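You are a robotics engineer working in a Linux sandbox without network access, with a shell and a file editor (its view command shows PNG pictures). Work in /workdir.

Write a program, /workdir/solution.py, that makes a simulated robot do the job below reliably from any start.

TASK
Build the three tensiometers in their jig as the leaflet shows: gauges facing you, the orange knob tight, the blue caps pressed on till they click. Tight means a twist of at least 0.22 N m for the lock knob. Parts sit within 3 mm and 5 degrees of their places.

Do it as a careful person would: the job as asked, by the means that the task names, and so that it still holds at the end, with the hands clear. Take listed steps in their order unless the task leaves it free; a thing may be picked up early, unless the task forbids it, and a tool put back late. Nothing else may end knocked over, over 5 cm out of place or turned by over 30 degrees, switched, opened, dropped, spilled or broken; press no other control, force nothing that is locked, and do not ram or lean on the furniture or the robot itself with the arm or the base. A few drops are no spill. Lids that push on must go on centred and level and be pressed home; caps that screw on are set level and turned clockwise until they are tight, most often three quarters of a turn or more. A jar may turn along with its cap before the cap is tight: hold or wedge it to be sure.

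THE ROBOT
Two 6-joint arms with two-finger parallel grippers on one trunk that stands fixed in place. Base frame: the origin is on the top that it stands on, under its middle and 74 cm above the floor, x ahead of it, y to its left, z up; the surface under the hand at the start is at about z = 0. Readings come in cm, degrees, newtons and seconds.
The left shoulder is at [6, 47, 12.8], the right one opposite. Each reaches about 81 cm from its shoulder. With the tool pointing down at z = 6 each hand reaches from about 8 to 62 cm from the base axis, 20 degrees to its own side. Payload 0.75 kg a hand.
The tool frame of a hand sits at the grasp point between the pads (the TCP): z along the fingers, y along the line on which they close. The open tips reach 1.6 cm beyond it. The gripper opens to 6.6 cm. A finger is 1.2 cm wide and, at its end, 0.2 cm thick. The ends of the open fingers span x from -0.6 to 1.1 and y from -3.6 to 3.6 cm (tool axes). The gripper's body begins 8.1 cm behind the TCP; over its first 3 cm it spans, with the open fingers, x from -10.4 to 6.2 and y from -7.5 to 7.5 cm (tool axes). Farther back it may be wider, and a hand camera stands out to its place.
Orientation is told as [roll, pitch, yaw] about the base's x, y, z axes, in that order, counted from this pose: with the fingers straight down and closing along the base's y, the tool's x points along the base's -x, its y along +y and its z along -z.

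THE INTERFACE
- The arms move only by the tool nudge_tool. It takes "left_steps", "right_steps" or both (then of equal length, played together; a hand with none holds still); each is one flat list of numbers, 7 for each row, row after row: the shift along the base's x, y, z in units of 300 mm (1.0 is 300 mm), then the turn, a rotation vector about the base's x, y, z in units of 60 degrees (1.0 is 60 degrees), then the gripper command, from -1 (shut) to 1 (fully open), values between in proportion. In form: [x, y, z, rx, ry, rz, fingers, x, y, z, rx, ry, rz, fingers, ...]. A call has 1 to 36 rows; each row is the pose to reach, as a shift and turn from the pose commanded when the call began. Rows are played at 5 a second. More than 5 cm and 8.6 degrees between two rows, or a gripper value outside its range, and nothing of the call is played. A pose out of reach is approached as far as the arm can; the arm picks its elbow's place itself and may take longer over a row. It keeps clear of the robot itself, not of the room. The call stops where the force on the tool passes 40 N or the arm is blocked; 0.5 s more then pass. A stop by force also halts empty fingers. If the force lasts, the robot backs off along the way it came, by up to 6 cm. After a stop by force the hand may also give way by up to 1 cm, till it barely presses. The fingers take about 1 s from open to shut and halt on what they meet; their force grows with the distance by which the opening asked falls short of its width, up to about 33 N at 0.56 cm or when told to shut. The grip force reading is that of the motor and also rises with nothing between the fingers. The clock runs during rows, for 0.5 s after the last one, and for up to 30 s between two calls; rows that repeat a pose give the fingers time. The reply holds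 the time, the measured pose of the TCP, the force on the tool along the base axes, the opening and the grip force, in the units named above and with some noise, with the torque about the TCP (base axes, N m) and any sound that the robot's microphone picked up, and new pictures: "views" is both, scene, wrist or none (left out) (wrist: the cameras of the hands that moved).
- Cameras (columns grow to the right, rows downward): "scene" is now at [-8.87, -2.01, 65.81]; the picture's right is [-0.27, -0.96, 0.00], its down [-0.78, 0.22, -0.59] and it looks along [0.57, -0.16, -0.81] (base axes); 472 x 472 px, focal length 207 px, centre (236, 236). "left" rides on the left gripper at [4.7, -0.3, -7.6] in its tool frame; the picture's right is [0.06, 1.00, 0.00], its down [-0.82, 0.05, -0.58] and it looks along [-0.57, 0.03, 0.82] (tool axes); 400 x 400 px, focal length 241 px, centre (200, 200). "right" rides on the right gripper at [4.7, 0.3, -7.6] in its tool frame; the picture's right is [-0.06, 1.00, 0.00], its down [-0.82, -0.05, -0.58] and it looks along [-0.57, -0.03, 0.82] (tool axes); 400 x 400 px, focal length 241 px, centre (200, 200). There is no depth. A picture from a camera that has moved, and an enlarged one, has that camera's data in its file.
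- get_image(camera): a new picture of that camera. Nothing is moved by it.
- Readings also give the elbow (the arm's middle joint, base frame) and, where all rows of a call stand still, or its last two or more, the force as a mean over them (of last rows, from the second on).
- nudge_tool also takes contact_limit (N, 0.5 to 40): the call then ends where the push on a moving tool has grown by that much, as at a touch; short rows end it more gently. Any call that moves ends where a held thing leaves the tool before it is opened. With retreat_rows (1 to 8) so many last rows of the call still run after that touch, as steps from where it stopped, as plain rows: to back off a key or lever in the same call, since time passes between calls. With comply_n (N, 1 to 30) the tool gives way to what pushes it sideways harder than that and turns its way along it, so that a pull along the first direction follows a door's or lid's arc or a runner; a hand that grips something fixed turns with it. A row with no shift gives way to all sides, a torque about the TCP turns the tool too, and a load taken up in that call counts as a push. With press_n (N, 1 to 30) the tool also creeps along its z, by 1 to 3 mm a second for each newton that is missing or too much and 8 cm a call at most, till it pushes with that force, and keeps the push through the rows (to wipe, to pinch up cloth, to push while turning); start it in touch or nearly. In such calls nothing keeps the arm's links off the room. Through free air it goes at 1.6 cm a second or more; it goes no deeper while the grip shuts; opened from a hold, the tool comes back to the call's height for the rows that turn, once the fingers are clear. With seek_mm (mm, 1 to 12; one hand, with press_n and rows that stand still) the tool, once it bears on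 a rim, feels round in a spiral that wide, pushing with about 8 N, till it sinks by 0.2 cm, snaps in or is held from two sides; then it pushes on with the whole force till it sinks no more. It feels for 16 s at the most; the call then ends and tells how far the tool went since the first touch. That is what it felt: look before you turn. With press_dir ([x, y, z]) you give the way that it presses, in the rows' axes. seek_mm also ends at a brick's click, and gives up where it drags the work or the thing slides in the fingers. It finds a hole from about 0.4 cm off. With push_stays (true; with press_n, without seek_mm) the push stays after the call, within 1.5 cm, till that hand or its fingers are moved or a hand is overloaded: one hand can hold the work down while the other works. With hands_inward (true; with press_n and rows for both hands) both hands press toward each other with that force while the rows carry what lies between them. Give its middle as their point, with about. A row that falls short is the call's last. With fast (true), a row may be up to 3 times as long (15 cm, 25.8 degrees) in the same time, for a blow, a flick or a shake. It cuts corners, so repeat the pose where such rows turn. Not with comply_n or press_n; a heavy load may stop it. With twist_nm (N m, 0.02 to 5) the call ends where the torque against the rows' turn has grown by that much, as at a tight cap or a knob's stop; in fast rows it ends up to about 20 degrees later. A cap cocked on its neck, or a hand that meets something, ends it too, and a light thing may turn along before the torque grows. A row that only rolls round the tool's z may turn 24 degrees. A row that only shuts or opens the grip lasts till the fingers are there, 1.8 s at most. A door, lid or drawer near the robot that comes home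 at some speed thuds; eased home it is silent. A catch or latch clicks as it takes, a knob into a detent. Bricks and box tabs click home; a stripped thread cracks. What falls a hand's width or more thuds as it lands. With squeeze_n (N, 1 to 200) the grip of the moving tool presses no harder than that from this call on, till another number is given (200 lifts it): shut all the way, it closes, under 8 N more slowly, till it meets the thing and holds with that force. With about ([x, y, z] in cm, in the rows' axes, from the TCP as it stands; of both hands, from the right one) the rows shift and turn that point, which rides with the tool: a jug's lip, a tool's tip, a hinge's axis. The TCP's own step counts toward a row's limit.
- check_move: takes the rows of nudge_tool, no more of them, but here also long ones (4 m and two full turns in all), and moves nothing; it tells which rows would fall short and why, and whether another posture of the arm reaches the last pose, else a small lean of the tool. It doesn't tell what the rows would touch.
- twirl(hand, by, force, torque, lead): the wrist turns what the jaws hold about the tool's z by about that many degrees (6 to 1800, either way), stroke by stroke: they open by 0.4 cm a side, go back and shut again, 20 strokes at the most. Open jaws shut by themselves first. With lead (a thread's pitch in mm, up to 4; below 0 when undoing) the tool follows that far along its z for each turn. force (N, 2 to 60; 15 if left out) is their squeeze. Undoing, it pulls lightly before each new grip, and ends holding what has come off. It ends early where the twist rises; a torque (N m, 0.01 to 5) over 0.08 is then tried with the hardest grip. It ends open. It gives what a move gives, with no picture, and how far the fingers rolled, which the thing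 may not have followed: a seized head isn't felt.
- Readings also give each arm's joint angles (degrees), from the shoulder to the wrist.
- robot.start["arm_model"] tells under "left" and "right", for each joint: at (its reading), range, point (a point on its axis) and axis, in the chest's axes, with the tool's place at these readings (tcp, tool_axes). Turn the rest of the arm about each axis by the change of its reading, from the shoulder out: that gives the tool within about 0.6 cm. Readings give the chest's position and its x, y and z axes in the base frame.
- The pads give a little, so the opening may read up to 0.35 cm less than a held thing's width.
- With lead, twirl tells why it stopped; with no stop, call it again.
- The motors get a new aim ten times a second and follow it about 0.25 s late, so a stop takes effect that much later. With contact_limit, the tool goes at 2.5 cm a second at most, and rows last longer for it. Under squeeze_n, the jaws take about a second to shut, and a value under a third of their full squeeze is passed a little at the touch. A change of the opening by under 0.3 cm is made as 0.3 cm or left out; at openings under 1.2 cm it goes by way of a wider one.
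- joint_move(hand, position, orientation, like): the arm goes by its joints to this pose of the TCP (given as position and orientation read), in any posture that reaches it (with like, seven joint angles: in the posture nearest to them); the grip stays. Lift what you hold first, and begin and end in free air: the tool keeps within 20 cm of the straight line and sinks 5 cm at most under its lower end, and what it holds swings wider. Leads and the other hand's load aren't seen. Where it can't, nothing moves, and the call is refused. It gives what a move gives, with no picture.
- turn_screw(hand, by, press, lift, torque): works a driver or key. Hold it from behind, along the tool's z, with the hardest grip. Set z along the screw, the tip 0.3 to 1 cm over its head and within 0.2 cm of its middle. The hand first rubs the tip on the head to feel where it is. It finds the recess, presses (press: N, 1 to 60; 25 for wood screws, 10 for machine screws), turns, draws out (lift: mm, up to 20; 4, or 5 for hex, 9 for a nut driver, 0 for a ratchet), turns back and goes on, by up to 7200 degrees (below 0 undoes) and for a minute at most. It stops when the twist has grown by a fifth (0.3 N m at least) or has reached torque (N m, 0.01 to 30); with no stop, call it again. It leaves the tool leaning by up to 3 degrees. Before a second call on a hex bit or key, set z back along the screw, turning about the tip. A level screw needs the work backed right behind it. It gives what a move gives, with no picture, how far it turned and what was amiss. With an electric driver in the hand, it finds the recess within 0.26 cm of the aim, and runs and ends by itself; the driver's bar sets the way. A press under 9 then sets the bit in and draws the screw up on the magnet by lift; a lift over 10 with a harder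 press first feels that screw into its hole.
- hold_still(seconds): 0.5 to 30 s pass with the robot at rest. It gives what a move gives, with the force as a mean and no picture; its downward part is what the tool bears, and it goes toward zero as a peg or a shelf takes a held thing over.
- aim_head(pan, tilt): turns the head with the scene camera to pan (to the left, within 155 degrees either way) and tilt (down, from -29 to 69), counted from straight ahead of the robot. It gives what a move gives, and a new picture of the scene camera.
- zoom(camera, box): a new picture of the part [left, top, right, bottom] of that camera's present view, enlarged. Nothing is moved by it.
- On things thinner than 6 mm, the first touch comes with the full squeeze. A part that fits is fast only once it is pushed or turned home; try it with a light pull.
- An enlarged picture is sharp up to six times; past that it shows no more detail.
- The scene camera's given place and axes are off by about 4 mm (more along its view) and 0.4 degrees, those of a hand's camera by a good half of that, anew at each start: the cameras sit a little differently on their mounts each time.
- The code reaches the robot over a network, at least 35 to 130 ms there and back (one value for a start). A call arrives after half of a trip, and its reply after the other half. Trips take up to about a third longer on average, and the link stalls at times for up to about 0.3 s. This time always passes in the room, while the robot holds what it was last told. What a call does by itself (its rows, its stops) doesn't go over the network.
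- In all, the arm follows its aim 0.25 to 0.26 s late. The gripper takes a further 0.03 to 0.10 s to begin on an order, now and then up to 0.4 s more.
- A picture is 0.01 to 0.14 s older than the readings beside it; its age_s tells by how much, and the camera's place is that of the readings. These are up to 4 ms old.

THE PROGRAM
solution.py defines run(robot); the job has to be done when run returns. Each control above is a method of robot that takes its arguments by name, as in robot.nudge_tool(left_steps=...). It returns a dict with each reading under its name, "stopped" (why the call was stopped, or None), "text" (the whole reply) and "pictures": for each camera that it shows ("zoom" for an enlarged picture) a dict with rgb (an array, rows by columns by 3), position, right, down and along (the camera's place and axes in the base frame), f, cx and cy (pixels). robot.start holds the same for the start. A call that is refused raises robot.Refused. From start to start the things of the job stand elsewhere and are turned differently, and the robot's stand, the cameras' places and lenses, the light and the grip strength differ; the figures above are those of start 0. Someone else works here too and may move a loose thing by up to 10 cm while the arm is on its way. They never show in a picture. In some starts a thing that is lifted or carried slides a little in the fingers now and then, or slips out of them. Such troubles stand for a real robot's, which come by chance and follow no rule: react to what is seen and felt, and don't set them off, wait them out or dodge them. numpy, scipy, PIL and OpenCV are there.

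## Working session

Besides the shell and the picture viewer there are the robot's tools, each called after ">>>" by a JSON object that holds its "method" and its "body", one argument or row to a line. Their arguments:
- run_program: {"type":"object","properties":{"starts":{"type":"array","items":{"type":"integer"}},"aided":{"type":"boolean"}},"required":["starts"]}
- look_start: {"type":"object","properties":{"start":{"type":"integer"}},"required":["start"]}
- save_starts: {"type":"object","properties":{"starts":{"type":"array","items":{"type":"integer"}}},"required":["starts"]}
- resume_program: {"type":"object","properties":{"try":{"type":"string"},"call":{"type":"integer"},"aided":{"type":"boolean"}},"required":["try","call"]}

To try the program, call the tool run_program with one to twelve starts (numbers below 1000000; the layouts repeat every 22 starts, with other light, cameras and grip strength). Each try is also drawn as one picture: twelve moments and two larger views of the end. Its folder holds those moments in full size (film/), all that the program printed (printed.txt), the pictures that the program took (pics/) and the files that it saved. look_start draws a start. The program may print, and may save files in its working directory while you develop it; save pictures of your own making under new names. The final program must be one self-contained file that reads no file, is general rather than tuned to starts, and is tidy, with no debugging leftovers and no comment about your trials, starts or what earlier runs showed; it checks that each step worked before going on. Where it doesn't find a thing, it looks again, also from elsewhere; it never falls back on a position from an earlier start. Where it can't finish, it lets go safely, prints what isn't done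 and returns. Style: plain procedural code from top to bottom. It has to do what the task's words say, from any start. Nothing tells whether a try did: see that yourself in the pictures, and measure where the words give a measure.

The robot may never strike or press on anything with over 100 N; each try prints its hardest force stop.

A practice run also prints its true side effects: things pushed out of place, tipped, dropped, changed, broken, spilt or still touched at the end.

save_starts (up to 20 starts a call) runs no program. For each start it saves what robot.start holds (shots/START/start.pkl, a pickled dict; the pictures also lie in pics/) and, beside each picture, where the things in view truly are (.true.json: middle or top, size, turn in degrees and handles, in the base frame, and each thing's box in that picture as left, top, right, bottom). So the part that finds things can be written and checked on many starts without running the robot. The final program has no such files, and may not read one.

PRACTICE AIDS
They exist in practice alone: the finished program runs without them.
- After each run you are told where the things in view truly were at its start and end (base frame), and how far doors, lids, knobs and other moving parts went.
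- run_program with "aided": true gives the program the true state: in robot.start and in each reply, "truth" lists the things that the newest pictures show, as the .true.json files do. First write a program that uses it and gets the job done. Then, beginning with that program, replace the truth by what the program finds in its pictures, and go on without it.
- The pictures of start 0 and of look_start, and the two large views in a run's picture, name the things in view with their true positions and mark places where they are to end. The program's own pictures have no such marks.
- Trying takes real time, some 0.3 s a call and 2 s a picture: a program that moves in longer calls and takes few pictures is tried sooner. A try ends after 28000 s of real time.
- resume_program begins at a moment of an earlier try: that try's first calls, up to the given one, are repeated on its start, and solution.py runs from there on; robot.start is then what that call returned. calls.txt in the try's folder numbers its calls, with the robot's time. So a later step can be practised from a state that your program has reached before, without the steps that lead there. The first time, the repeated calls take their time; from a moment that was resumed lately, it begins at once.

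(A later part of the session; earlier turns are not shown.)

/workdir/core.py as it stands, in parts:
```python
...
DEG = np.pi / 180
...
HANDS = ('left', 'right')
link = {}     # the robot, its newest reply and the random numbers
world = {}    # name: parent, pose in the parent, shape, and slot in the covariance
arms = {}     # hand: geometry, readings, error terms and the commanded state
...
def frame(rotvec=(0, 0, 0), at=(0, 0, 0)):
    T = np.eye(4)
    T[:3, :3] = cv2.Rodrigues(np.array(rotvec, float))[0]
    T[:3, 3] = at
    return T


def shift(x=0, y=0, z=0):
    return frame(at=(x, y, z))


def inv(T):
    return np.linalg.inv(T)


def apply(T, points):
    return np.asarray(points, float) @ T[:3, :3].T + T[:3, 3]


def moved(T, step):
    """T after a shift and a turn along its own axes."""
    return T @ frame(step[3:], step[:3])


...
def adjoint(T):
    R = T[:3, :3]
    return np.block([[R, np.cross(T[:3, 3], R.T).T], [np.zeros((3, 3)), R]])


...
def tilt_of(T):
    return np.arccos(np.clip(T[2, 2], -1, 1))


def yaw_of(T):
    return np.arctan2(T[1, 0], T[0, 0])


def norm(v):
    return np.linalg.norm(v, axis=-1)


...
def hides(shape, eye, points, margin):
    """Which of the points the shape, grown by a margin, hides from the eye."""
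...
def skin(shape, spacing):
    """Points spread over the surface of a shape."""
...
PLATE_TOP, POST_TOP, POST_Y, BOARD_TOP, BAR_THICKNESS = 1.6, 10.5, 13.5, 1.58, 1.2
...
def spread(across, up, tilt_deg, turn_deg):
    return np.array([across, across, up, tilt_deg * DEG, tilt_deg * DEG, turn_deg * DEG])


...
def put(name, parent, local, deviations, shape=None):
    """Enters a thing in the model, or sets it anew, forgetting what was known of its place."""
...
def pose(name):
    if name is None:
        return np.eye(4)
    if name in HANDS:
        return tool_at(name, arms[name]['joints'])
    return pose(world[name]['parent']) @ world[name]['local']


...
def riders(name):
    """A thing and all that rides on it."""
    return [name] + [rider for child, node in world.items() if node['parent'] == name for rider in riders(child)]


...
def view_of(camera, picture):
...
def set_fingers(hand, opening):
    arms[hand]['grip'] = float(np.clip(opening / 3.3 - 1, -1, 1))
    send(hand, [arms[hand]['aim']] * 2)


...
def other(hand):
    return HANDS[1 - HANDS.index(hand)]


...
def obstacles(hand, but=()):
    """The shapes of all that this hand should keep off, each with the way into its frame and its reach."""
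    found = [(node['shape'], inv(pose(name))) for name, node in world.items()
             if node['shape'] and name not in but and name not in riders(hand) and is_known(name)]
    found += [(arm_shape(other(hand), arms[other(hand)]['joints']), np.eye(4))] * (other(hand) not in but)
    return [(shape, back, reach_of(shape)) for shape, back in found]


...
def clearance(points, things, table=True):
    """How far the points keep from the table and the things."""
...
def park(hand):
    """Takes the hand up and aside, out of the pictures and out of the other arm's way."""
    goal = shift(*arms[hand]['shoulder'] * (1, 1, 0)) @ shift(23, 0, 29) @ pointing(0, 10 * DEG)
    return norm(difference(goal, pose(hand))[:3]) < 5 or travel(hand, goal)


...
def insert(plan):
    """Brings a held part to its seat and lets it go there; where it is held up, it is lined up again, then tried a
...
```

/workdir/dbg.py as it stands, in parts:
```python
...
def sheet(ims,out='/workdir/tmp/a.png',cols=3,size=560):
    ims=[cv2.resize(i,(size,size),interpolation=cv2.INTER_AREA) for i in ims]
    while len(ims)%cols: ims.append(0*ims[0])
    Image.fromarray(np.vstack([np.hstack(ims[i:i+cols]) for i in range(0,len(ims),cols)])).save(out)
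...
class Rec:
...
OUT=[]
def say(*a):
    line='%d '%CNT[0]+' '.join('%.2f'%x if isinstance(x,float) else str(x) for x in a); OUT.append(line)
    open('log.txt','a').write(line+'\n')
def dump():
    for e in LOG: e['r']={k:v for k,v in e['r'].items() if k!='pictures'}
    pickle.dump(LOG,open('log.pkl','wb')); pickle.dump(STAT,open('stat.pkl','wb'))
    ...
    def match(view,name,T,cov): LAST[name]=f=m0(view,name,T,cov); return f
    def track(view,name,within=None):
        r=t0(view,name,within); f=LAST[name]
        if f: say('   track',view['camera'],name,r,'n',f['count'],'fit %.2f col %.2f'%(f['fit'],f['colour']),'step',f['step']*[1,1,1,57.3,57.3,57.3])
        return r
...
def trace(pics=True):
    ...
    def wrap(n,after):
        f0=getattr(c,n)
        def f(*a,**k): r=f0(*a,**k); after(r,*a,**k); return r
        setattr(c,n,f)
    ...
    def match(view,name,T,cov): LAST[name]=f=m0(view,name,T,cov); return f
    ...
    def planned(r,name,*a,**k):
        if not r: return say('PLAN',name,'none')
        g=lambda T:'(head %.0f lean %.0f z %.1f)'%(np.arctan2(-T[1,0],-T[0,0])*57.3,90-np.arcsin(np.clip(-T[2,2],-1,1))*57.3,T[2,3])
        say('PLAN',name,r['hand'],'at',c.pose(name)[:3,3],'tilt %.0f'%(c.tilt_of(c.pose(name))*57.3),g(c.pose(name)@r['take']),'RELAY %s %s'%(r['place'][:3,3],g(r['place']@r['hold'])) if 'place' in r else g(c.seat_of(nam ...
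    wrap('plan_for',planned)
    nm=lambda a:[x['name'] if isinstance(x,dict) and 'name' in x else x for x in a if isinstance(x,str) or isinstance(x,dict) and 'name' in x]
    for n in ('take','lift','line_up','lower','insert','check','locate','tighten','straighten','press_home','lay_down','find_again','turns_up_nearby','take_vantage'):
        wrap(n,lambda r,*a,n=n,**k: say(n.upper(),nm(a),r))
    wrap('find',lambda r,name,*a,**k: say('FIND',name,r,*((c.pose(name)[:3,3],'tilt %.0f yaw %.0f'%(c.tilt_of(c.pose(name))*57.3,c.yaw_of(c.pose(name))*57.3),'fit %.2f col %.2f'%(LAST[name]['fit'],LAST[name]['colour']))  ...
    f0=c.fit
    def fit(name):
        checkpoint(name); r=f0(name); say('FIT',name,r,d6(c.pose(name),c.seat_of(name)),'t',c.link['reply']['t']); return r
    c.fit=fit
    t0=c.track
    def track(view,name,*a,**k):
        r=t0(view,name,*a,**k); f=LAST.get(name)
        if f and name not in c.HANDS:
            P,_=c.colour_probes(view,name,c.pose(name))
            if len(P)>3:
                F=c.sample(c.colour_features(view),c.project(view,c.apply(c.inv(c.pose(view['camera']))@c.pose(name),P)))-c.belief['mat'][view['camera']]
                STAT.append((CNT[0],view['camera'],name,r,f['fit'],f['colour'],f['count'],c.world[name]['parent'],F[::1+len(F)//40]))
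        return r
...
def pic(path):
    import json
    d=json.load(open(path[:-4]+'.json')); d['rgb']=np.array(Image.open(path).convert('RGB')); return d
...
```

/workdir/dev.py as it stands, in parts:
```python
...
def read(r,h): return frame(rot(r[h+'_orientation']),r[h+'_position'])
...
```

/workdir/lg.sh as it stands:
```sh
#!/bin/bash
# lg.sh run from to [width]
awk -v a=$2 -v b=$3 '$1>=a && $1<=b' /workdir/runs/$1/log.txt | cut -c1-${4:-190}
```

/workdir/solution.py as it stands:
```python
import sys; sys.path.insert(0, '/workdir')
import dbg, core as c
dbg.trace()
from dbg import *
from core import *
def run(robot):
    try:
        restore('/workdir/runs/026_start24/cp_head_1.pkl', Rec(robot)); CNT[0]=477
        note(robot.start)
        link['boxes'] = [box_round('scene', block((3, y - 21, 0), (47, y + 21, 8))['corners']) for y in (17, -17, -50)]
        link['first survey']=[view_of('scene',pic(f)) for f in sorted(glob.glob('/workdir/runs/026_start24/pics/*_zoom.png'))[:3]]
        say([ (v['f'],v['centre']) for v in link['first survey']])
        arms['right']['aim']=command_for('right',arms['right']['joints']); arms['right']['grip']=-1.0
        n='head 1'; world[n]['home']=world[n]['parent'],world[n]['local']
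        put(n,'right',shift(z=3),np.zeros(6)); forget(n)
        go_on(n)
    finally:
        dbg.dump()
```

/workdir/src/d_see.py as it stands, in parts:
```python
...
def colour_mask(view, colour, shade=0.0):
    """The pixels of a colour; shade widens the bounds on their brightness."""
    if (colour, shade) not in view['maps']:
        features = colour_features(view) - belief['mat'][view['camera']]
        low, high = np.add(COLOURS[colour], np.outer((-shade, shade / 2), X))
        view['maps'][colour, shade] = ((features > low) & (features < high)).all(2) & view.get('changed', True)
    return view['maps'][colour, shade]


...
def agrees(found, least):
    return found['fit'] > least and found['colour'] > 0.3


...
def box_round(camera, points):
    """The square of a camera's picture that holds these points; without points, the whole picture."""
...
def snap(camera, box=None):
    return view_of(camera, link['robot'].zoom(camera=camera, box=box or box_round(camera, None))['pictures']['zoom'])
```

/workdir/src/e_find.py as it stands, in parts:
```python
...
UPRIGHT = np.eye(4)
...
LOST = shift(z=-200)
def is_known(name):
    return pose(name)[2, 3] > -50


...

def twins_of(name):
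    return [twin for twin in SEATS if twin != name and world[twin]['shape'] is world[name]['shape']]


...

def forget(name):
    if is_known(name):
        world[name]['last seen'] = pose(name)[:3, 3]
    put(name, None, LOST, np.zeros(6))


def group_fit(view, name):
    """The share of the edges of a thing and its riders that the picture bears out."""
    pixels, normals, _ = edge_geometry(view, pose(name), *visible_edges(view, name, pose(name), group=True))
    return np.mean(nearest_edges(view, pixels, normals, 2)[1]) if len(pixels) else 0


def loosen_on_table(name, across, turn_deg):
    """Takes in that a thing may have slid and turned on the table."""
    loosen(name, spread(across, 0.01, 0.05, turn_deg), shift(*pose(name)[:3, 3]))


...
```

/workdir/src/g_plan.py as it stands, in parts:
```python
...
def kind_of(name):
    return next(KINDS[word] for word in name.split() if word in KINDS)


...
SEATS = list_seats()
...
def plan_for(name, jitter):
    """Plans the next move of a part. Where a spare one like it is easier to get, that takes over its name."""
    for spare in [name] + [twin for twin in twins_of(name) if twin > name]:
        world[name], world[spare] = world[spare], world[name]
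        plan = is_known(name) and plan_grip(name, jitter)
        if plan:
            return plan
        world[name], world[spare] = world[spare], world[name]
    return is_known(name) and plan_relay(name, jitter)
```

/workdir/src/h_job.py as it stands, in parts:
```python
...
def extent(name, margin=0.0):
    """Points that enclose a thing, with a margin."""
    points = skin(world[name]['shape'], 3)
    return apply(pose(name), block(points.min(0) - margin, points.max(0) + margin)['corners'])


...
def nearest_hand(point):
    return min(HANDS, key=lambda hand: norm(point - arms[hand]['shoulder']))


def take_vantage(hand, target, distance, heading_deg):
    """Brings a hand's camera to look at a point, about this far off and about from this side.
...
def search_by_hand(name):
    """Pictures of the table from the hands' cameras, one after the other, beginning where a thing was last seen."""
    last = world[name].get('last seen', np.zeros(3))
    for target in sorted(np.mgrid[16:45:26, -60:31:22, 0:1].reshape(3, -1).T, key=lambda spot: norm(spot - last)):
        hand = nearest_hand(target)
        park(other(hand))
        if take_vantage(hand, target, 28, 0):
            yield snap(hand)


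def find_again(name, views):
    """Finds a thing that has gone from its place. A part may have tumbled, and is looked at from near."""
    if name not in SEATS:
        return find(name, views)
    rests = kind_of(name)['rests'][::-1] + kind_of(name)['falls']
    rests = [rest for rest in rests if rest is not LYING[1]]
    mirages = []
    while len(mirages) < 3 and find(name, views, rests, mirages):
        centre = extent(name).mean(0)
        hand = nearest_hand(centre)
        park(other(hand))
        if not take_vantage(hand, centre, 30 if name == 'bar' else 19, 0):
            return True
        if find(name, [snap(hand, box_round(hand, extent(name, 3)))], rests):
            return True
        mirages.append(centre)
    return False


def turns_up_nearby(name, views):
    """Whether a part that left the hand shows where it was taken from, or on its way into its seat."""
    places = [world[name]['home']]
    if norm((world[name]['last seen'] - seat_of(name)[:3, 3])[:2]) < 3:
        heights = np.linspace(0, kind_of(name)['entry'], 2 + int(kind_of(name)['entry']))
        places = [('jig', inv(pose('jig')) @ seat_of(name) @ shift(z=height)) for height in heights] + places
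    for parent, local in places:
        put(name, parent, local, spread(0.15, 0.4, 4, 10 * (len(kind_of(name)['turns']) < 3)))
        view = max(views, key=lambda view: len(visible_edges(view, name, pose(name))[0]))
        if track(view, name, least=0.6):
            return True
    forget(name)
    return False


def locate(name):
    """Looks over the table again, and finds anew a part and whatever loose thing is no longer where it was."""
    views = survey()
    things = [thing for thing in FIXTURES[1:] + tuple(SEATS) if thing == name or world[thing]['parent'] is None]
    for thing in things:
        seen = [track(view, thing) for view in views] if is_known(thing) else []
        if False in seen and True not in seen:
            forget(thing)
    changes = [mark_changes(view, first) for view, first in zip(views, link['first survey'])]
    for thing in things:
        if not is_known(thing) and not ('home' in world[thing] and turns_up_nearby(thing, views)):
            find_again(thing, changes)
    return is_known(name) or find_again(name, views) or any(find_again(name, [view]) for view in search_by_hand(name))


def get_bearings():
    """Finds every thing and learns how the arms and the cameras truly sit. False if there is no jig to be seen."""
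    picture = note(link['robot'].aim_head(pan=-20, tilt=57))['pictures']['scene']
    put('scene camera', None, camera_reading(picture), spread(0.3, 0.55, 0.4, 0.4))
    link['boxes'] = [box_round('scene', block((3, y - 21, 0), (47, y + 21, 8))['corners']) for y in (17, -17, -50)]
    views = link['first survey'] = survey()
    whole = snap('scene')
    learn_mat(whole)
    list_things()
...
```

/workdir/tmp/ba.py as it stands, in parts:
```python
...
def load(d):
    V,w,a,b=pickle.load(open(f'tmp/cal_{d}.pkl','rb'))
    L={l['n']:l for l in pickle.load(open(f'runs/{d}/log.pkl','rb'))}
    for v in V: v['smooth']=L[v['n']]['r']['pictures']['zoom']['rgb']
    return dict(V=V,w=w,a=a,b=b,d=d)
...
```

View /workdir/tmp/a.png

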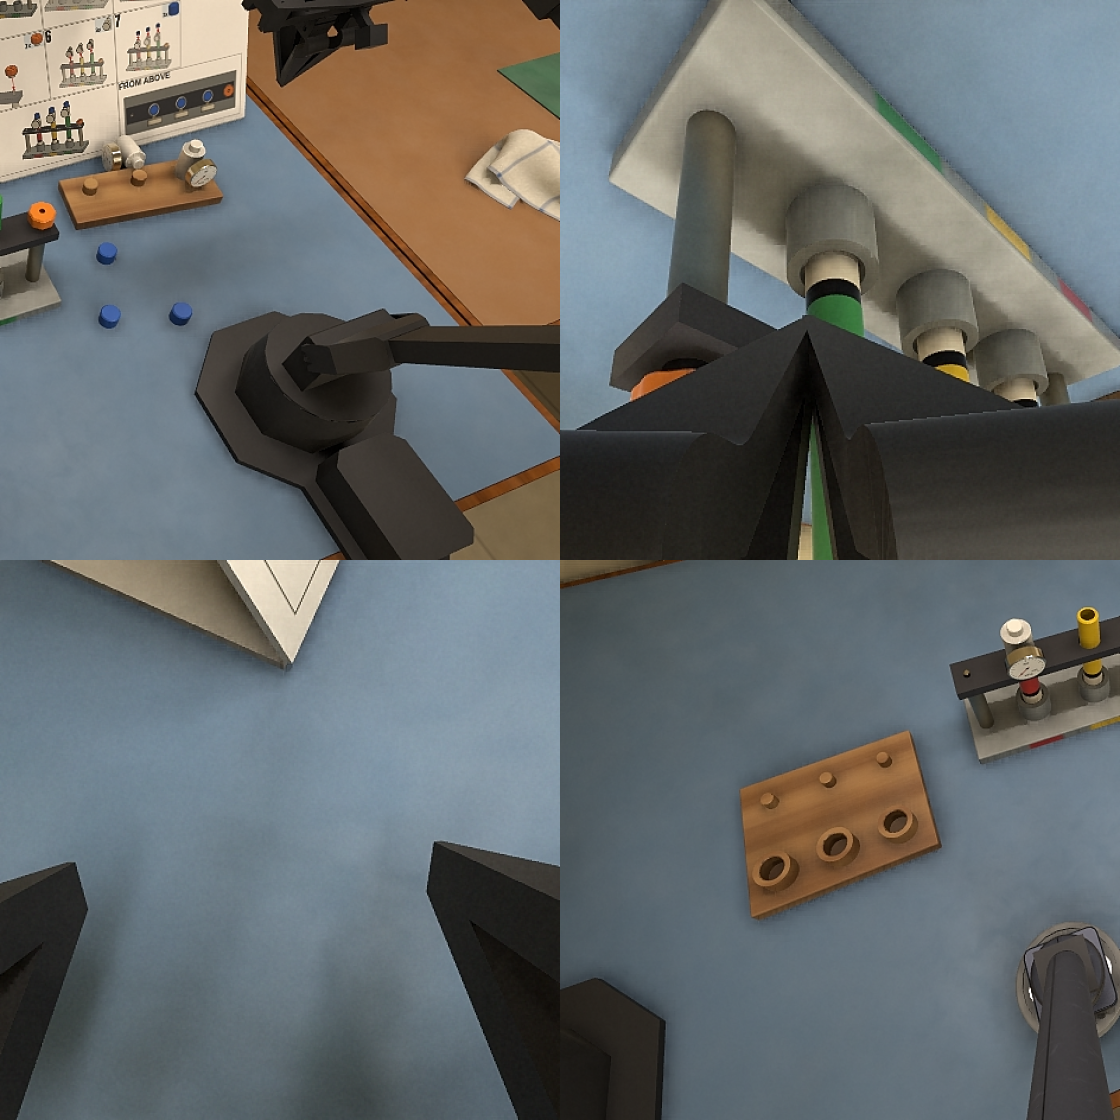

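```bash
cd /workdir && python3 - <<'EOF'
p='src/d_see.py'; s=open(p).read()
s=s.replace(" & view.get('changed', True)","")
open(p,'w').write(s)

p='src/e_find.py'; s=open(p).read()
old=s[s.index("def twins_of(name):"):s.index("def forget(name):")]
new='''def rays_through(view, rows, columns):
    return np.c_[(np.c_[columns, rows] - view['centre']) / view['f'], np.ones(len(rows))] @ pose(view['camera'])[:3, :3].T


def mark_changes(view, first):
    """Notes where a view differs from an earlier one of the same camera."""
    view['changed'] = cv2.GaussianBlur(norm(np.log((view['smooth'] + 20) / (first['smooth'] + 20))), (0, 0), 1.5) > 0.2


def unexplained(view, colour):
    """The pixels of a colour that no known thing accounts for. What stands still accounts for no change."""
    mask = colour_mask(view, colour).astype(np.uint8)
    rows, columns = np.nonzero(mask)
    eye = pose(view['camera'])[:3, 3]
    far = eye + 200 * rays_through(view, rows, columns)
    for name, node in world.items():
        if node['shape'] and is_known(name):
            back = inv(pose(name))
            covered = hides(node['shape'], apply(back, eye), apply(back, far), 0.3)
            if 'changed' in view and name not in (*SEATS, *HANDS):
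                covered &= ~view['changed'][rows, columns]
            mask[rows[covered], columns[covered]] = 0
    return cv2.morphologyEx(mask, cv2.MORPH_OPEN, np.ones((3, 3)))


def patches(view, mask, height):
    """The middles and areas of the patches of a mask, taken to lie at this height over the table."""
    count, labels = cv2.connectedComponents(cv2.dilate(mask, np.ones((3, 3))))
    rows, columns = np.nonzero(mask)
    eye, rays = pose(view['camera'])[:3, 3], rays_through(view, rows, columns)
    depths = (eye[2] - height) / (-rays[:, 2]).clip(0.05)
    points, areas = eye + rays * depths[:, None], (depths / view['f']) ** 2 / (-rays[:, 2]).clip(0.05)
    near = (np.abs(points[:, 0] - 25) < 33) & (np.abs(points[:, 1] + 12) < 66)
    members = [near & (labels[rows, columns] == label) for label in range(1, count)]
    return [(np.average(points[member], 0, areas[member]), areas[member].sum()) for member in members if member.any()]


def is_round(name):
    return all('radius' in solid and np.allclose(solid['base'], np.eye(4)) for solid in world[name]['shape'])


def coloured(name):
    """The colour by which a thing is found, and points on what has that colour."""
    solids = [solid for solid in world[name]['shape'] if solid['colour']]
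    return solids[0]['colour'], skin(solids, 0.7)


def resting(name, rest, level):
    """A thing's pose when it lies in this way at this level."""
    return shift(z=level - apply(rest, skin(world[name]['shape'], 0.7))[:, 2].min()) @ rest


def turned_about(name, rest, spot):
    """A thing that lies in this way, turned every way round, with its coloured part over a spot."""
    yaws = [0] if is_round(name) and abs(rest[2, 2]) > 0.99 else range(-60, 91, 30) if name in ('jig', 'bar') else range(0, 360, 30)
    middle = apply(rest, coloured(name)[1].mean(0))
    return [frame(Z * yaw * DEG, spot * (1, 1, 0)) @ shift(*-middle[:2]) @ rest for yaw in yaws]


def guesses(view, name, rests):
    """Poses in which a thing might lie under the unexplained patches of its colour."""
    colour, body = coloured(name)
    mask, sizes = unexplained(view, colour), np.sort(np.ptp(body, axis=0))
    return [T for rest in rests for spot, area in patches(view, mask, apply(rest, body.mean(0))[2])
            if 0.2 * sizes[0] * sizes[1] + 0.1 * sizes[1] * sizes[2] < area < 3 * sizes[1] * sizes[2]
            for T in turned_about(name, rest, spot)]


def sightings(view, name, poses, tilt_deg):
    """Fits a thing to a view from each of these poses; gives those that hold and are borne by something, with a score."""
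    whole, things, found = skin(world[name]['shape'], 1.0), obstacles(HANDS[0], riders(name) + ['leaflet', *HANDS]), []
    doubt = spread(0.4 + 0.06 * np.ptp(whole, axis=0).max(), 0.15, tilt_deg, 12)
    for T in poses:
        if clearance(apply(T, whole), things) > 1:
            continue
        world[name].update(parent=None, local=T)
        axes = adjoint(inv(T) @ shift(*apply(T, whole.mean(0))))
        fitted = match(view, name, T, axes @ np.diag(doubt ** 2) @ axes.T)
        if fitted and agrees(fitted, 0.55 if name in SEATS or view['camera'] == 'scene camera' else 0.35):
            T = world[name]['local'] = moved(T, fitted['step'])
            length = fitted['count'] * norm(T[:3, 3] - pose(view['camera'])[:3, 3]) / view['f']
            if clearance(apply(T, whole), things) < 0.8 and clearance(apply(T, whole), things, table=False) > -0.8:
                found.append((fitted['fit'] ** 2 * fitted['colour'] * group_fit(view, name) * np.sqrt(length), T, view))
    world[name]['local'] = LOST
    return found


def best_of(found):
    return max(found, key=lambda sighting: sighting[0])[1:]


def adopt(name, T, view, tilt_deg):
    """Enters a thing in the model where a view shows it."""
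    put(name, None, T, spread(0.02, 0.02, tilt_deg, tilt_deg) * tilt_deg)
    loosen_on_table(name, 4, 15)
    return track(view, name, np.diag(spread(0.2, 0.2, 1, 1) ** 2)) or forget(name)


def find(name, views):
    """Searches the views for a thing that stands flat on the table, and enters it in the model."""
    found = [one for view in views for one in sightings(view, name, guesses(view, name, [UPRIGHT]), 0.6)]
    if not found:
        return False
    T, view = best_of(found)
    return adopt(name, frame(Z * yaw_of(T), T[:3, 3] * (1, 1, 0)), view, 0)


'''
s=s.replace(old,new)
s=s.replace('''    put(name, None, T, spread(0.02, 0.02, tilt_deg, tilt_deg) * tilt_deg)
''','''    put(name, None, T, deviations)
''').replace("def adopt(name, T, view, tilt_deg):","def adopt(name, T, view, deviations):").replace("T[:3, 3] * (1, 1, 0)), view, 0)","T[:3, 3] * (1, 1, 0)), view, np.zeros(6))")
open(p,'w').write(s)

p='src/g_plan.py'; s=open(p).read()
s=s.replace("[twin for twin in twins_of(name) if twin > name]","[twin for twin in SEATS if world[twin]['shape'] is world[name]['shape'] and twin > name]")
open(p,'w').write(s)

p='src/h_job.py'; s=open(p).read()
old=s[s.index("def find_again("):s.index("def turns_up_nearby")]
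new='''def find_again(name, views):
    """Finds a thing that has gone from its place. A part may have tumbled, and is looked at from near."""
    if name not in SEATS:
        return find(name, views)
    ways = kind_of(name)['rests'] + kind_of(name)['falls']
    rests = [resting(name, way, level) for way in ways for level in (0, BOARD_TOP, POST_TOP + BAR_THICKNESS)]
    found = [one for view in views for one in sightings(view, name, guesses(view, name, rests), 7)]
    for _ in range(3):
        if not found:
            break
        T, view = best_of(found)
        spot, level = apply(T, coloured(name)[1].mean(0)), apply(T, skin(world[name]['shape'], 0.7))[:, 2].min()
        hand, deviations = nearest_hand(spot), spread(0.3, 0.3, 6, 6)
        put(name, None, T, deviations)
        park(other(hand))
        if not take_vantage(hand, spot, 30 if name == 'bar' else 19, 0):
            return adopt(name, T, view, deviations)
        near = snap(hand, box_round(hand, extent(name, 3)))
        nearer = sightings(near, name, [T] + [pose_ for way in ways for pose_ in turned_about(name, resting(name, way, level), spot)], 7)
        if nearer and adopt(name, *best_of(nearer), deviations):
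            return True
        found = [one for one in found if norm(apply(one[1], coloured(name)[1].mean(0)) - spot) > 3]
    return False


'''
s=s.replace(old,new)
old=s[s.index("    changes = [mark_changes"):s.index("def get_bearings")]
new='''    for view, first in zip(views, link['first survey']):
        mark_changes(view, first)
    for thing in things:
        if not is_known(thing) and not ('home' in world[thing] and turns_up_nearby(thing, views)):
            find_again(thing, views)
    return is_known(name) or any(find_again(name, [view]) for view in search_by_hand(name))


'''
s=s.replace(old,new)
s=s.replace("""        if take_vantage(hand, target, 28, 0):
            yield snap(hand)""","""        if take_vantage(hand, target, 28, 0):
            set_fingers(hand, 6.6)
            yield snap(hand)""")
open(p,'w').write(s)
p='dbg.py'; s=open(p).read()
s=s.replace("    wrap('find',lambda","    wrap('sightings',lambda r,view,name,poses,t: r and say('SIGHT',view['camera'],name,len(poses),*['%.2f %s t%.0f y%.0f;'%(sc,T[:3,3].round(1),c.tilt_of(T)*57.3,c.yaw_of(T)*57.3) for sc,T,_ in sorted(r,key=lambda o:-o[0])[:3]]))\n    wrap('adopt',lambda")
s=s.replace("say('FIND',name,r,","say('ADOPT',name,r,")
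open(p,'w').write(s)
EOF
python3 build.py; export OMP_NUM_THREADS=1; (python3 tmp/tfind.py runs/024_start* runs/020_start[3478] > tmp/h1.txt 2>&1 & python3 tmp/tfind.py runs/026_start*  runs/020_start[126] > tmp/h2.txt 2>&1; wait); cat tmp/h1.txt tmp/h2.txt | cut -c1-200
```

```text
024_start10 19s True jig [26.1 -6.8] caps [ 20.6 -31.5] [ 20.3 -24.8] [ 15.8 -24.9]
024_start11 20s True jig [ 31.1 -12. ] caps [ 24.1 -32.2] [ 16.5 -32.1] [ 29.1 -39.9]
024_start12 16s True jig [ 30.6 -16.9] caps [ 20.6 -38.1] [ 30.8 -36.2] [ 15.6 -37.5]
024_start13 20s True jig [ 35.4 -27.4] caps [ 24.1 -52.8] [ 17.5 -54.3] [ 31.3 -46.2]
024_start15 21s True jig [ 30.4 -11.4] caps [ 21.6 -37.8] [ 17.3 -32.8] [ 10.  -32.9]
024_start18 22s True jig [25.9 -7.5] caps [ 15.8 -33.2] [ 15.1 -28.1] [  3.4 -31.4]
024_start21 23s True jig [30.4 -1.5] caps [ 24.1 -21.5] [ 12.7 -30.6] [ 22.7 -16.1]
024_start9 17s True jig [ 30.7 -22.4] caps [ 18.3 -57.5] [  8.5 -35.4] [ 13.1 -36.9]
020_start3 20s True jig [ 30.9 -12.2] caps [ 25.8 -40.7] [ 27.7 -33.5] [ 19.3 -35.4]
020_start4 19s True jig [ 35.3 -26.7] caps [ 26.4 -52. ] [ 27.2 -47.5] [ 21.3 -51.1]
020_start7 18s True jig [ 35.2 -27. ] caps [ 27.8 -48.6] [ 22.7 -50.4] [ 16.2 -36.7]
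020_start8 22s True jig [ 35.6 -26.8] caps [ 28.7 -51.9] [ 27.  -46.4] [ 21.9 -47. ]
026_start23 17s True jig [ 30.4 -12.3] caps [ 21.7 -32.5] [ 21.1 -43.1] [ 16.8 -33.8]
026_start24 18s True jig [ 30.3 -11.9] caps [ 30.9 -36.1] [ 22.2 -32.1] [ 19.6 -40.4]
026_start26 20s True jig [ 35.6 -27.1] caps [ 21.8 -51.5] [ 26.8 -52.4] [ 27.6 -47.9]
026_start27 16s True jig [ 30.6 -11.4] caps [ 17.5 -34.3] [ 26.7 -36.9] [ 11.2 -34.6]
026_start30 21s True jig [ 35.7 -27. ] caps [ 28.5 -52. ] [ 26.9 -46.5] [ 21.8 -47.1]
026_start36 20s True jig [ 29.9 -11.5] caps [ 20.1 -38.5] [ 20.4 -30.3] [ 25.2 -35.6]
026_start38 19s True jig [ 30.4 -11.7] caps [ 10.8 -22.4] [ 23.6 -47.4] [ 10.8 -31.2]
026_start39 19s True jig [ 30.2 -11.7] caps [ 20.9 -37.5] [ 15.4 -28.1] [  9.  -26.7]
026_start41 22s True jig [25.9 -6.4] caps [ 25.6 -32.6] [ 14.1 -32.7] [ 11.7 -27.9]
026_start42 17s True jig [ 30.4 -22. ] caps [ 20.2 -45.7] [ 28.9 -43.9] [ 11.6 -34.5]
020_start1 19s True jig [ 30.7 -12.1] caps [ 21.2 -42.8] [ 21.9 -32.2] [ 16.9 -33.4]
020_start2 18s True jig [ 30.5 -12.2] caps [ 30.8 -36.4] [ 22.2 -32.3] [ 19.6 -40.6]
020_start6 18s True jig [30. -2.] caps [ 15.6 -30. ] [ 13.8 -22.4] [  9.1 -19.5]
```

>>> {"method": "resume_program", "body": {
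  "try": "026_start24",
  "call": 477
}}

```text
start 24: the program ran to its end; ended at 1009 s after 37 calls; force stops 0; side effects: none; picture: runs/030_start24/film.png
truly, at the start (base frame, cm): porous tip middle [20.3, 25.6, 4.9], turned -177.0 degrees; tensiometer shaft middle [29.0, 19.8, 5.4], turned -177.0 degrees; gauge head middle [40.5, -38.6, 4.4], turned -83.0 degrees; porous tip middle [20.6, 19.4, 4.9], turned -177.0 degrees; tensiometer shaft middle [29.3, 13.6, 6.4], turned -177.0 degrees; gauge head middle [39.6, -45.2, 4.4], turned -106.0 degrees; porous tip middle [20.9, 13.2, 4.9], turned -177.0 degrees; tensiometer shaft middle [28.7, 26.0, 7.4], turned -177.0 degrees; gauge head middle [38.7, -52.4, 4.4], turned -91.0 degrees; steady bar middle [21.0, -10.5, 0.6], turned -96.0 degrees; filler cap middle [22.4, -32.2, 0.9], turned 163.0 degrees; filler cap middle [31.0, -36.2, 0.9], turned 160.0 degrees; filler cap middle [19.8, -40.5, 0.9], turned 162.0 degrees; lock knob middle [24.0, -49.9, 1.1], turned 153.0 degrees; shaft board middle [24.8, 19.6, 1.8], turned -87.0 degrees; gauge board middle [39.4, -45.3, 1.5], turned -97.0 degrees
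truly, at the end (base frame, cm): porous tip middle [30.5, -4.5, 4.9], turned 165.0 degrees; tensiometer shaft middle [30.4, -4.5, 10.4], turned 120.0 degrees; gauge head middle [29.3, -4.5, 15.2], turned -90.0 degrees; porous tip middle [30.5, -12.0, 4.9], turned -88.0 degrees; tensiometer shaft middle [30.4, -12.1, 11.4], turned -105.0 degrees; gauge head middle [45.0, -45.8, 2.0], turned 178.0 degrees; porous tip middle [30.5, -19.5, 4.9], turned 43.0 degrees; tensiometer shaft middle [30.5, -19.5, 12.4], turned 60.0 degrees; gauge head middle [29.3, -12.1, 17.2], turned -90.0 degrees; steady bar middle [30.6, -12.0, 11.1], turned -90.0 degrees; filler cap middle [22.4, -32.2, 0.9], turned 163.0 degrees; filler cap middle [31.0, -36.2, 0.9], turned 160.0 degrees; filler cap middle [19.8, -40.5, 0.9], turned 162.0 degrees; lock knob middle [30.5, -25.5, 12.7], turned -176.0 degrees; gauge board middle [39.1, -45.3, 1.5], turned -97.0 degrees; leaflet middle [57.2, -47.0, 13.3], turned -90.0 degrees
```

```bash
cd /workdir && ./lg.sh 030_start24 477 560 200 | grep -v "  move" | head -60
```

```text
477 [(508.3, array([475.7, 101.8])), (547.0, array([197.3, 186.1])), (534.3, array([-20.3, 259.6]))]
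477 CHECKPOINT head 1 477
478 travel right True t 901.20 q [  0. -19.  97.  -0.  96.  -1.] miss [-0.1   0.34 -0.69]
481 TURNS_UP_NEARBY ['head 1'] False
481 SIGHT scene camera head 1 708 0.69 [18.4  9.6  3. ] t81 y-104; 0.58 [18.5  9.5  3.2] t86 y-117; 0.52 [21.   9.9  3. ] t81 y-97;
481 SIGHT scene camera head 1 1668 1.91 [18.5  9.7  2.9] t81 y-175; 1.22 [-0.   2.  15.2] t90 y-178; 1.10 [20.7  9.8  3. ] t81 y4;
481 SIGHT scene camera head 1 1716 1.09 [ 30.4 -25.5   3.5] t89 y149; 0.89 [ 33.8 -21.2   3.4] t89 y-29; 0.86 [ 30.7 -25.6   1.9] t89 y150;
482 travel left True t 935.70 q [-72.   2. 110.  -1.  50.   1.] miss [ 0.19 -0.19 -0.27]
482 TAKE_VANTAGE ['left'] True
484 travel left True t 944.90 q [ -1. -19.  95.  -2.  90.   2.] miss [-0.26 -0.14 -0.03]
485 travel right True t 951.40 q [ 74.   2. 102.  43.  56. -74.] miss [ 0.14  0.43 -0.19]
485 TAKE_VANTAGE ['right'] True
487 travel right True t 960.80 q [ 41. -10. 114.   1.  65.  -2.] miss [ 0.02  0.06 -0.35]
487 TAKE_VANTAGE ['right'] True
488 SIGHT right camera head 1 61 0.57 [ 31.9 -27.5   4.4] t79 y-69; 0.55 [ 32.  -25.5   5.1] t90 y-139; 0.54 [ 31.6 -27.5   4.7] t79 y-60;
488 ADOPT head 1 True [ 31.63 -27.54   4.73] tilt 79 yaw -65 fit 0.56 col 1.00
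488 FIND_AGAIN ['head 1'] True
488 LOCATE ['head 1'] True
488 PLAN head 1 right at [ 40.9  -51.62   1.57] tilt 0 (head 0 lean 15 z 5.9) (head 1 lean 15 z 18.9) spin 0 w 3.00
489 fingers right 4.80 4.82 0.00
490 travel right True t 975.10 q [-10.   8. 111.   3.  50. -13.] miss [ 0.19 -0.01 -0.17]
491 look right gauge board + 0.88,0.91 d0.15 | head 1 + 0.81,0.92 d0.04 
493 look right gauge board + 0.91,0.88 d0.01 | head 1 + 0.81,0.87 d0.02 
496 fingers right 0 2.88 23.00
496 TAKE ['head 1'] True
497 LIFT ['head 1'] True
498 travel right True t 988.90 q [ 58.  19.  69. -11.  88.  56.] miss [-0.08 -0.62  0.57]
499 look right jig + 0.88,1.00 d0.08 | yellow shaft ? | head 1 + 0.75,0.97 d0.14 
500 look scene jig + 0.80,0.96 d0.05 | yellow shaft + 0.93,0.88 d0.04 | head 1 + 0.74,0.70 d0.07 
502 look right jig + 0.73,1.00 d0.02 | yellow shaft ? | head 1 + 0.66,0.93 d0.03 
504 LINE_UP ['head 1'] True
509 LOWER ['head 1'] -0.09
510 fingers right 4.80 4.79 0.10
511 INSERT ['head 1'] True
512 look right jig + 0.70,1.00 d0.01 | head 1 + 0.84,0.90 d0.17 
513 look scene jig + 0.79,0.98 d0.01 | head 1 + 0.87,0.95 d0.04 
513 CHECK ['right', 'head 1'] True
513 FIT head 1 True [-0.02 -0.03 -0.03  0.42 -3.16  0.47] t 1003.40
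513 STRAIGHTEN ['head 1'] True
514 travel right True t 1008.60 q [  0. -19.  96.  -1.  97.  -1.] miss [-0.36  0.26 -0.07]
```

```bash
cd /workdir && for f in runs/030_start24/pics/53[123]_zoom.json runs/026_start24/pics/00[4-8]_zoom.json; do python3 -c "
import json,sys; d=json.load(open('$f')); print('$f',d['f'],d['cx'],d['cy'])"; done; grep -n "boxes\|y in (17" tmp/core_025.py | head
```

```text
runs/030_start24/pics/531_zoom.json 512.8 482.5 105.4
runs/030_start24/pics/532_zoom.json 547.0 191.0 186.6
runs/030_start24/pics/533_zoom.json 526.9 -27.1 255.5
runs/026_start24/pics/005_zoom.json 508.3 476.2 102.3
runs/026_start24/pics/006_zoom.json 547.0 197.8 186.6
runs/026_start24/pics/007_zoom.json 534.3 -19.8 260.1
1099:    return [snap('scene', block((3, y - 21, 0), (47, y + 21, 8))['corners']) for y in (17, -17, -50)]
```

```bash
cd /workdir && python3 - <<'EOF'
p='solution.py'; s=open(p).read()
old=s[s.index("        link['boxes'] ="):s.index("        arms['right']['aim']")]
new='''        P=[pic(f) for f in sorted(glob.glob('/workdir/runs/026_start24/pics/*_zoom.png'))[:3]]; w=link['pictures']['scene']
        link['boxes']=[[round(w['cx']-p['cx']*w['f']/p['f']),round(w['cy']-p['cy']*w['f']/p['f']),round(w['cx']+(472-p['cx'])*w['f']/p['f']),round(w['cy']+(472-p['cy'])*w['f']/p['f'])] for p in P]
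        link['first survey']=[view_of('scene',p) for p in P]; say(link['boxes'])
'''
s=s.replace(old,new); open(p,'w').write(s)
p='dbg.py'; s=open(p).read()
s=s.replace("    f0=c.fit\n","""    s0=c.sightings
    def sightings(view,name,poses,t):
        if t>1 and len(poses): pickle.dump((c.world,c.arms,c.belief,name,poses,{k:v for k,v in view.items() if k!='features'}|{'maps':{}}),open('si_%04d_%d.pkl'%(CNT[0],len(OUT)),'wb'))
        return s0(view,name,poses,t)
    c.sightings=sightings
    f0=c.fit
""")
open(p,'w').write(s)
EOF
```

```text
(no output)
```

>>> {"method": "resume_program", "body": {
  "try": "026_start24",
  "call": 477
}}

```text
start 24: the program ran to its end; ended at 1163 s after 114 calls; force stops 0; side effects: none; picture: runs/031_start24/film.png
truly, at the start (base frame, cm): porous tip middle [20.3, 25.6, 4.9], turned -177.0 degrees; tensiometer shaft middle [29.0, 19.8, 5.4], turned -177.0 degrees; gauge head middle [40.5, -38.6, 4.4], turned -83.0 degrees; porous tip middle [20.6, 19.4, 4.9], turned -177.0 degrees; tensiometer shaft middle [29.3, 13.6, 6.4], turned -177.0 degrees; gauge head middle [39.6, -45.2, 4.4], turned -106.0 degrees; porous tip middle [20.9, 13.2, 4.9], turned -177.0 degrees; tensiometer shaft middle [28.7, 26.0, 7.4], turned -177.0 degrees; gauge head middle [38.7, -52.4, 4.4], turned -91.0 degrees; steady bar middle [21.0, -10.5, 0.6], turned -96.0 degrees; filler cap middle [22.4, -32.2, 0.9], turned 163.0 degrees; filler cap middle [31.0, -36.2, 0.9], turned 160.0 degrees; filler cap middle [19.8, -40.5, 0.9], turned 162.0 degrees; lock knob middle [24.0, -49.9, 1.1], turned 153.0 degrees; shaft board middle [24.8, 19.6, 1.8], turned -87.0 degrees; gauge board middle [39.4, -45.3, 1.5], turned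 -97.0 degrees
truly, at the end (base frame, cm): porous tip middle [30.5, -4.5, 4.9], turned 165.0 degrees; tensiometer shaft middle [30.4, -4.5, 10.4], turned 120.0 degrees; gauge head middle [29.3, -4.5, 15.2], turned -90.0 degrees; porous tip middle [30.5, -12.0, 4.9], turned -88.0 degrees; tensiometer shaft middle [30.5, -12.0, 11.4], turned -105.0 degrees; gauge head middle [44.8, -38.2, 3.0], turned 11.0 degrees; porous tip middle [30.5, -19.5, 4.9], turned 43.0 degrees; tensiometer shaft middle [30.5, -19.5, 12.4], turned 60.0 degrees; gauge head middle [38.5, -52.4, 4.4], turned -91.0 degrees; steady bar middle [30.6, -12.0, 11.1], turned -90.0 degrees; filler cap middle [22.4, -32.2, 0.9], turned 163.0 degrees; filler cap middle [31.0, -36.2, 0.9], turned 160.0 degrees; filler cap middle [19.8, -40.5, 0.9], turned 162.0 degrees; lock knob middle [30.5, -25.5, 12.7], turned -176.0 degrees; gauge board middle [39.1, -45.3, 1.5], turned -97.0 degrees; leaflet middle [57.2, -47.0, 13.3], turned -90.0 degrees
```

```bash
cd /workdir && ./lg.sh 031_start24 477 560 200 | grep -v "  move" | head -40; ls runs/031_start24/*.pkl
```

```text
477 [[8, 187, 234, 413], [148, 153, 358, 363], [245, 118, 460, 333]]
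477 CHECKPOINT head 1 477
478 travel right True t 901.20 q [ -0. -19.  97.  -0.  96.  -2.] miss [-0.09  0.32 -0.69]
481 TURNS_UP_NEARBY ['head 1'] False
481 SIGHT scene camera head 1 708 1.03 [24.4 -3.9 11.5] t12 y176; 1.03 [24.4 -3.9 11.5] t13 y156; 0.81 [ 30.7 -11.3   1.5] t4 y-177;
481 SIGHT scene camera head 1 1440 1.43 [22.8 10.   3. ] t81 y-176; 1.27 [20.5  9.6  4.5] t81 y-129; 1.20 [20.8  9.6  4.6] t81 y-106;
481 SIGHT scene camera head 1 1524 0.64 [ 50.5 -55.1  -0. ] t3 y-70; 0.59 [ 33.  -20.8   1.7] t88 y155; 0.54 [ 31.4 -25.4   2. ] t92 y174;
482 travel left True t 935.50 q [-66.   4. 107.  -1.  51.   1.] miss [ 0.19 -0.17 -0.15]
482 TAKE_VANTAGE ['left'] True
484 travel left True t 943.90 q [ -2. -19.  95.  -1.  90.   2.] miss [-0.06 -0.28 -0.09]
485 travel right True t 948.70 q [66. 16. 73.  0. 80. -3.] miss [ 0.24  0.33 -0.41]
485 TAKE_VANTAGE ['right'] True
486 SIGHT right camera head 1 61 0.73 [23.6 -4.4 12.3] t77 y-88; 0.60 [23.6 -4.1 12. ] t77 y34;
486 ADOPT head 1 True [23.59 -4.37 12.25] tilt 77 yaw -88 fit 0.63 col 0.97
486 FIND_AGAIN ['head 1'] True
486 LOCATE ['head 1'] True
486 PLAN head 1 right at [23.59 -4.37 12.25] tilt 77 (head 5 lean 32 z 13.5) (head 91 lean 45 z 18.3) spin 0 w 5.00
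487 fingers right 6.60 6.61 0.10
488 travel right True t 960.20 q [ 52.  49.  37.  29. 113.  52.] miss [ 0.03 -0.16 -0.05]
489 look right head 1 NO 0.17,0.06 d0.85 
489 TAKE ['head 1'] False
490 travel right True t 965.80 q [ -1. -19.  96.  -0.  97.  -1.] miss [-0.3   0.11 -0.09]
493 LOCATE ['head 1'] True
493 PLAN head 1 right at [22.83 -4.44 12.2 ] tilt 77 (head 7 lean 32 z 13.5) (head 91 lean 45 z 18.3) spin 0 w 5.00
494 fingers right 6.60 6.61 0.00
495 travel right True t 974.40 q [ 52.  46.  41.  30. 111.  50.] miss [ 0.15 -0.12  0.67]
496 look right head 1 NO 0.08,0.13 d1.47 
496 TAKE ['head 1'] False
497 travel right True t 979.70 q [ -1. -19.  95.   0.  97.  -2.] miss [ 0.01  0.02 -0.11]
500 LOCATE ['head 1'] True
500 PLAN head 1 right at [22.09 -4.71 12.19] tilt 77 (head 6 lean 32 z 13.5) (head 91 lean 45 z 18.3) spin 0 w 5.00
501 fingers right 6.60 6.61 0.00
502 travel right True t 988.20 q [ 52.  44.  44.  30. 109.  50.] miss [ 0.44 -0.15  0.42]
503 look right head 1 NO 0.09,0.11 d1.28 
503 TAKE ['head 1'] False
504 travel right True t 993.50 q [ -1. -18.  95.   0.  97.  -2.] miss [ 0.07  0.   -0.17]
507 LOCATE ['head 1'] True
507 PLAN head 1 right at [22.09 -4.53 12.18] tilt 77 (head 8 lean 32 z 13.5) (head 91 lean 45 z 18.3) spin 0 w 5.00
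508 fingers right 6.60 6.61 0.10
509 travel right True t 1002.20 q [ 53.  46.  42.  30. 110.  50.] miss [ 0.17  0.12 -0.08]
runs/031_start24/cp_head_1.pkl
runs/031_start24/log.pkl
runs/031_start24/si_0481_4.pkl
runs/031_start24/si_0481_5.pkl
runs/031_start24/si_0481_6.pkl
runs/031_start24/si_0483_9.pkl
runs/031_start24/si_0486_12.pkl
runs/031_start24/stat.pkl
```

```bash
cd /workdir && cat > tmp/si.py <<'EOF'
import sys; sys.path.insert(0,'/workdir')
from dbg import *
from core import *
def load(f):
    w,a,b,name,poses,view=pickle.load(open(f,'rb'))
    for t,s in ((c.world,w),(c.arms,a),(c.belief,b)): t.clear(); t.update(s)
    link['random']=np.random.default_rng(0); return name,poses,view
if __name__=='__main__':
    ims=[]
    for f in sys.argv[1:]:
        name,poses,view=load(f); world[name]['local']=LOST
        im=view['smooth'].clip(0,255).astype('u1'); m=unexplained(view,coloured(name)[0])>0
        a=im.copy(); a[m]=(255,0,255); ims.append(a)
        if 'changed' in view: b=im.copy(); b[view['changed']]=(255,0,0); ims.append(b)
    sheet(ims,cols=2,size=500)
EOF
python3 tmp/si.py runs/031_start24/si_0481_*.pkl; for f in runs/031_start24/pics/53[123]_zoom.json; do python3 -c "
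import json,sys; d=json.load(open('$f')); print('$f',d['f'],d['cx'],d['cy'])"; done
```

```text
runs/031_start24/pics/531_zoom.json 508.3 476.2 102.3
runs/031_start24/pics/532_zoom.json 547.0 197.8 186.6
runs/031_start24/pics/533_zoom.json 534.3 -19.8 259.1
```

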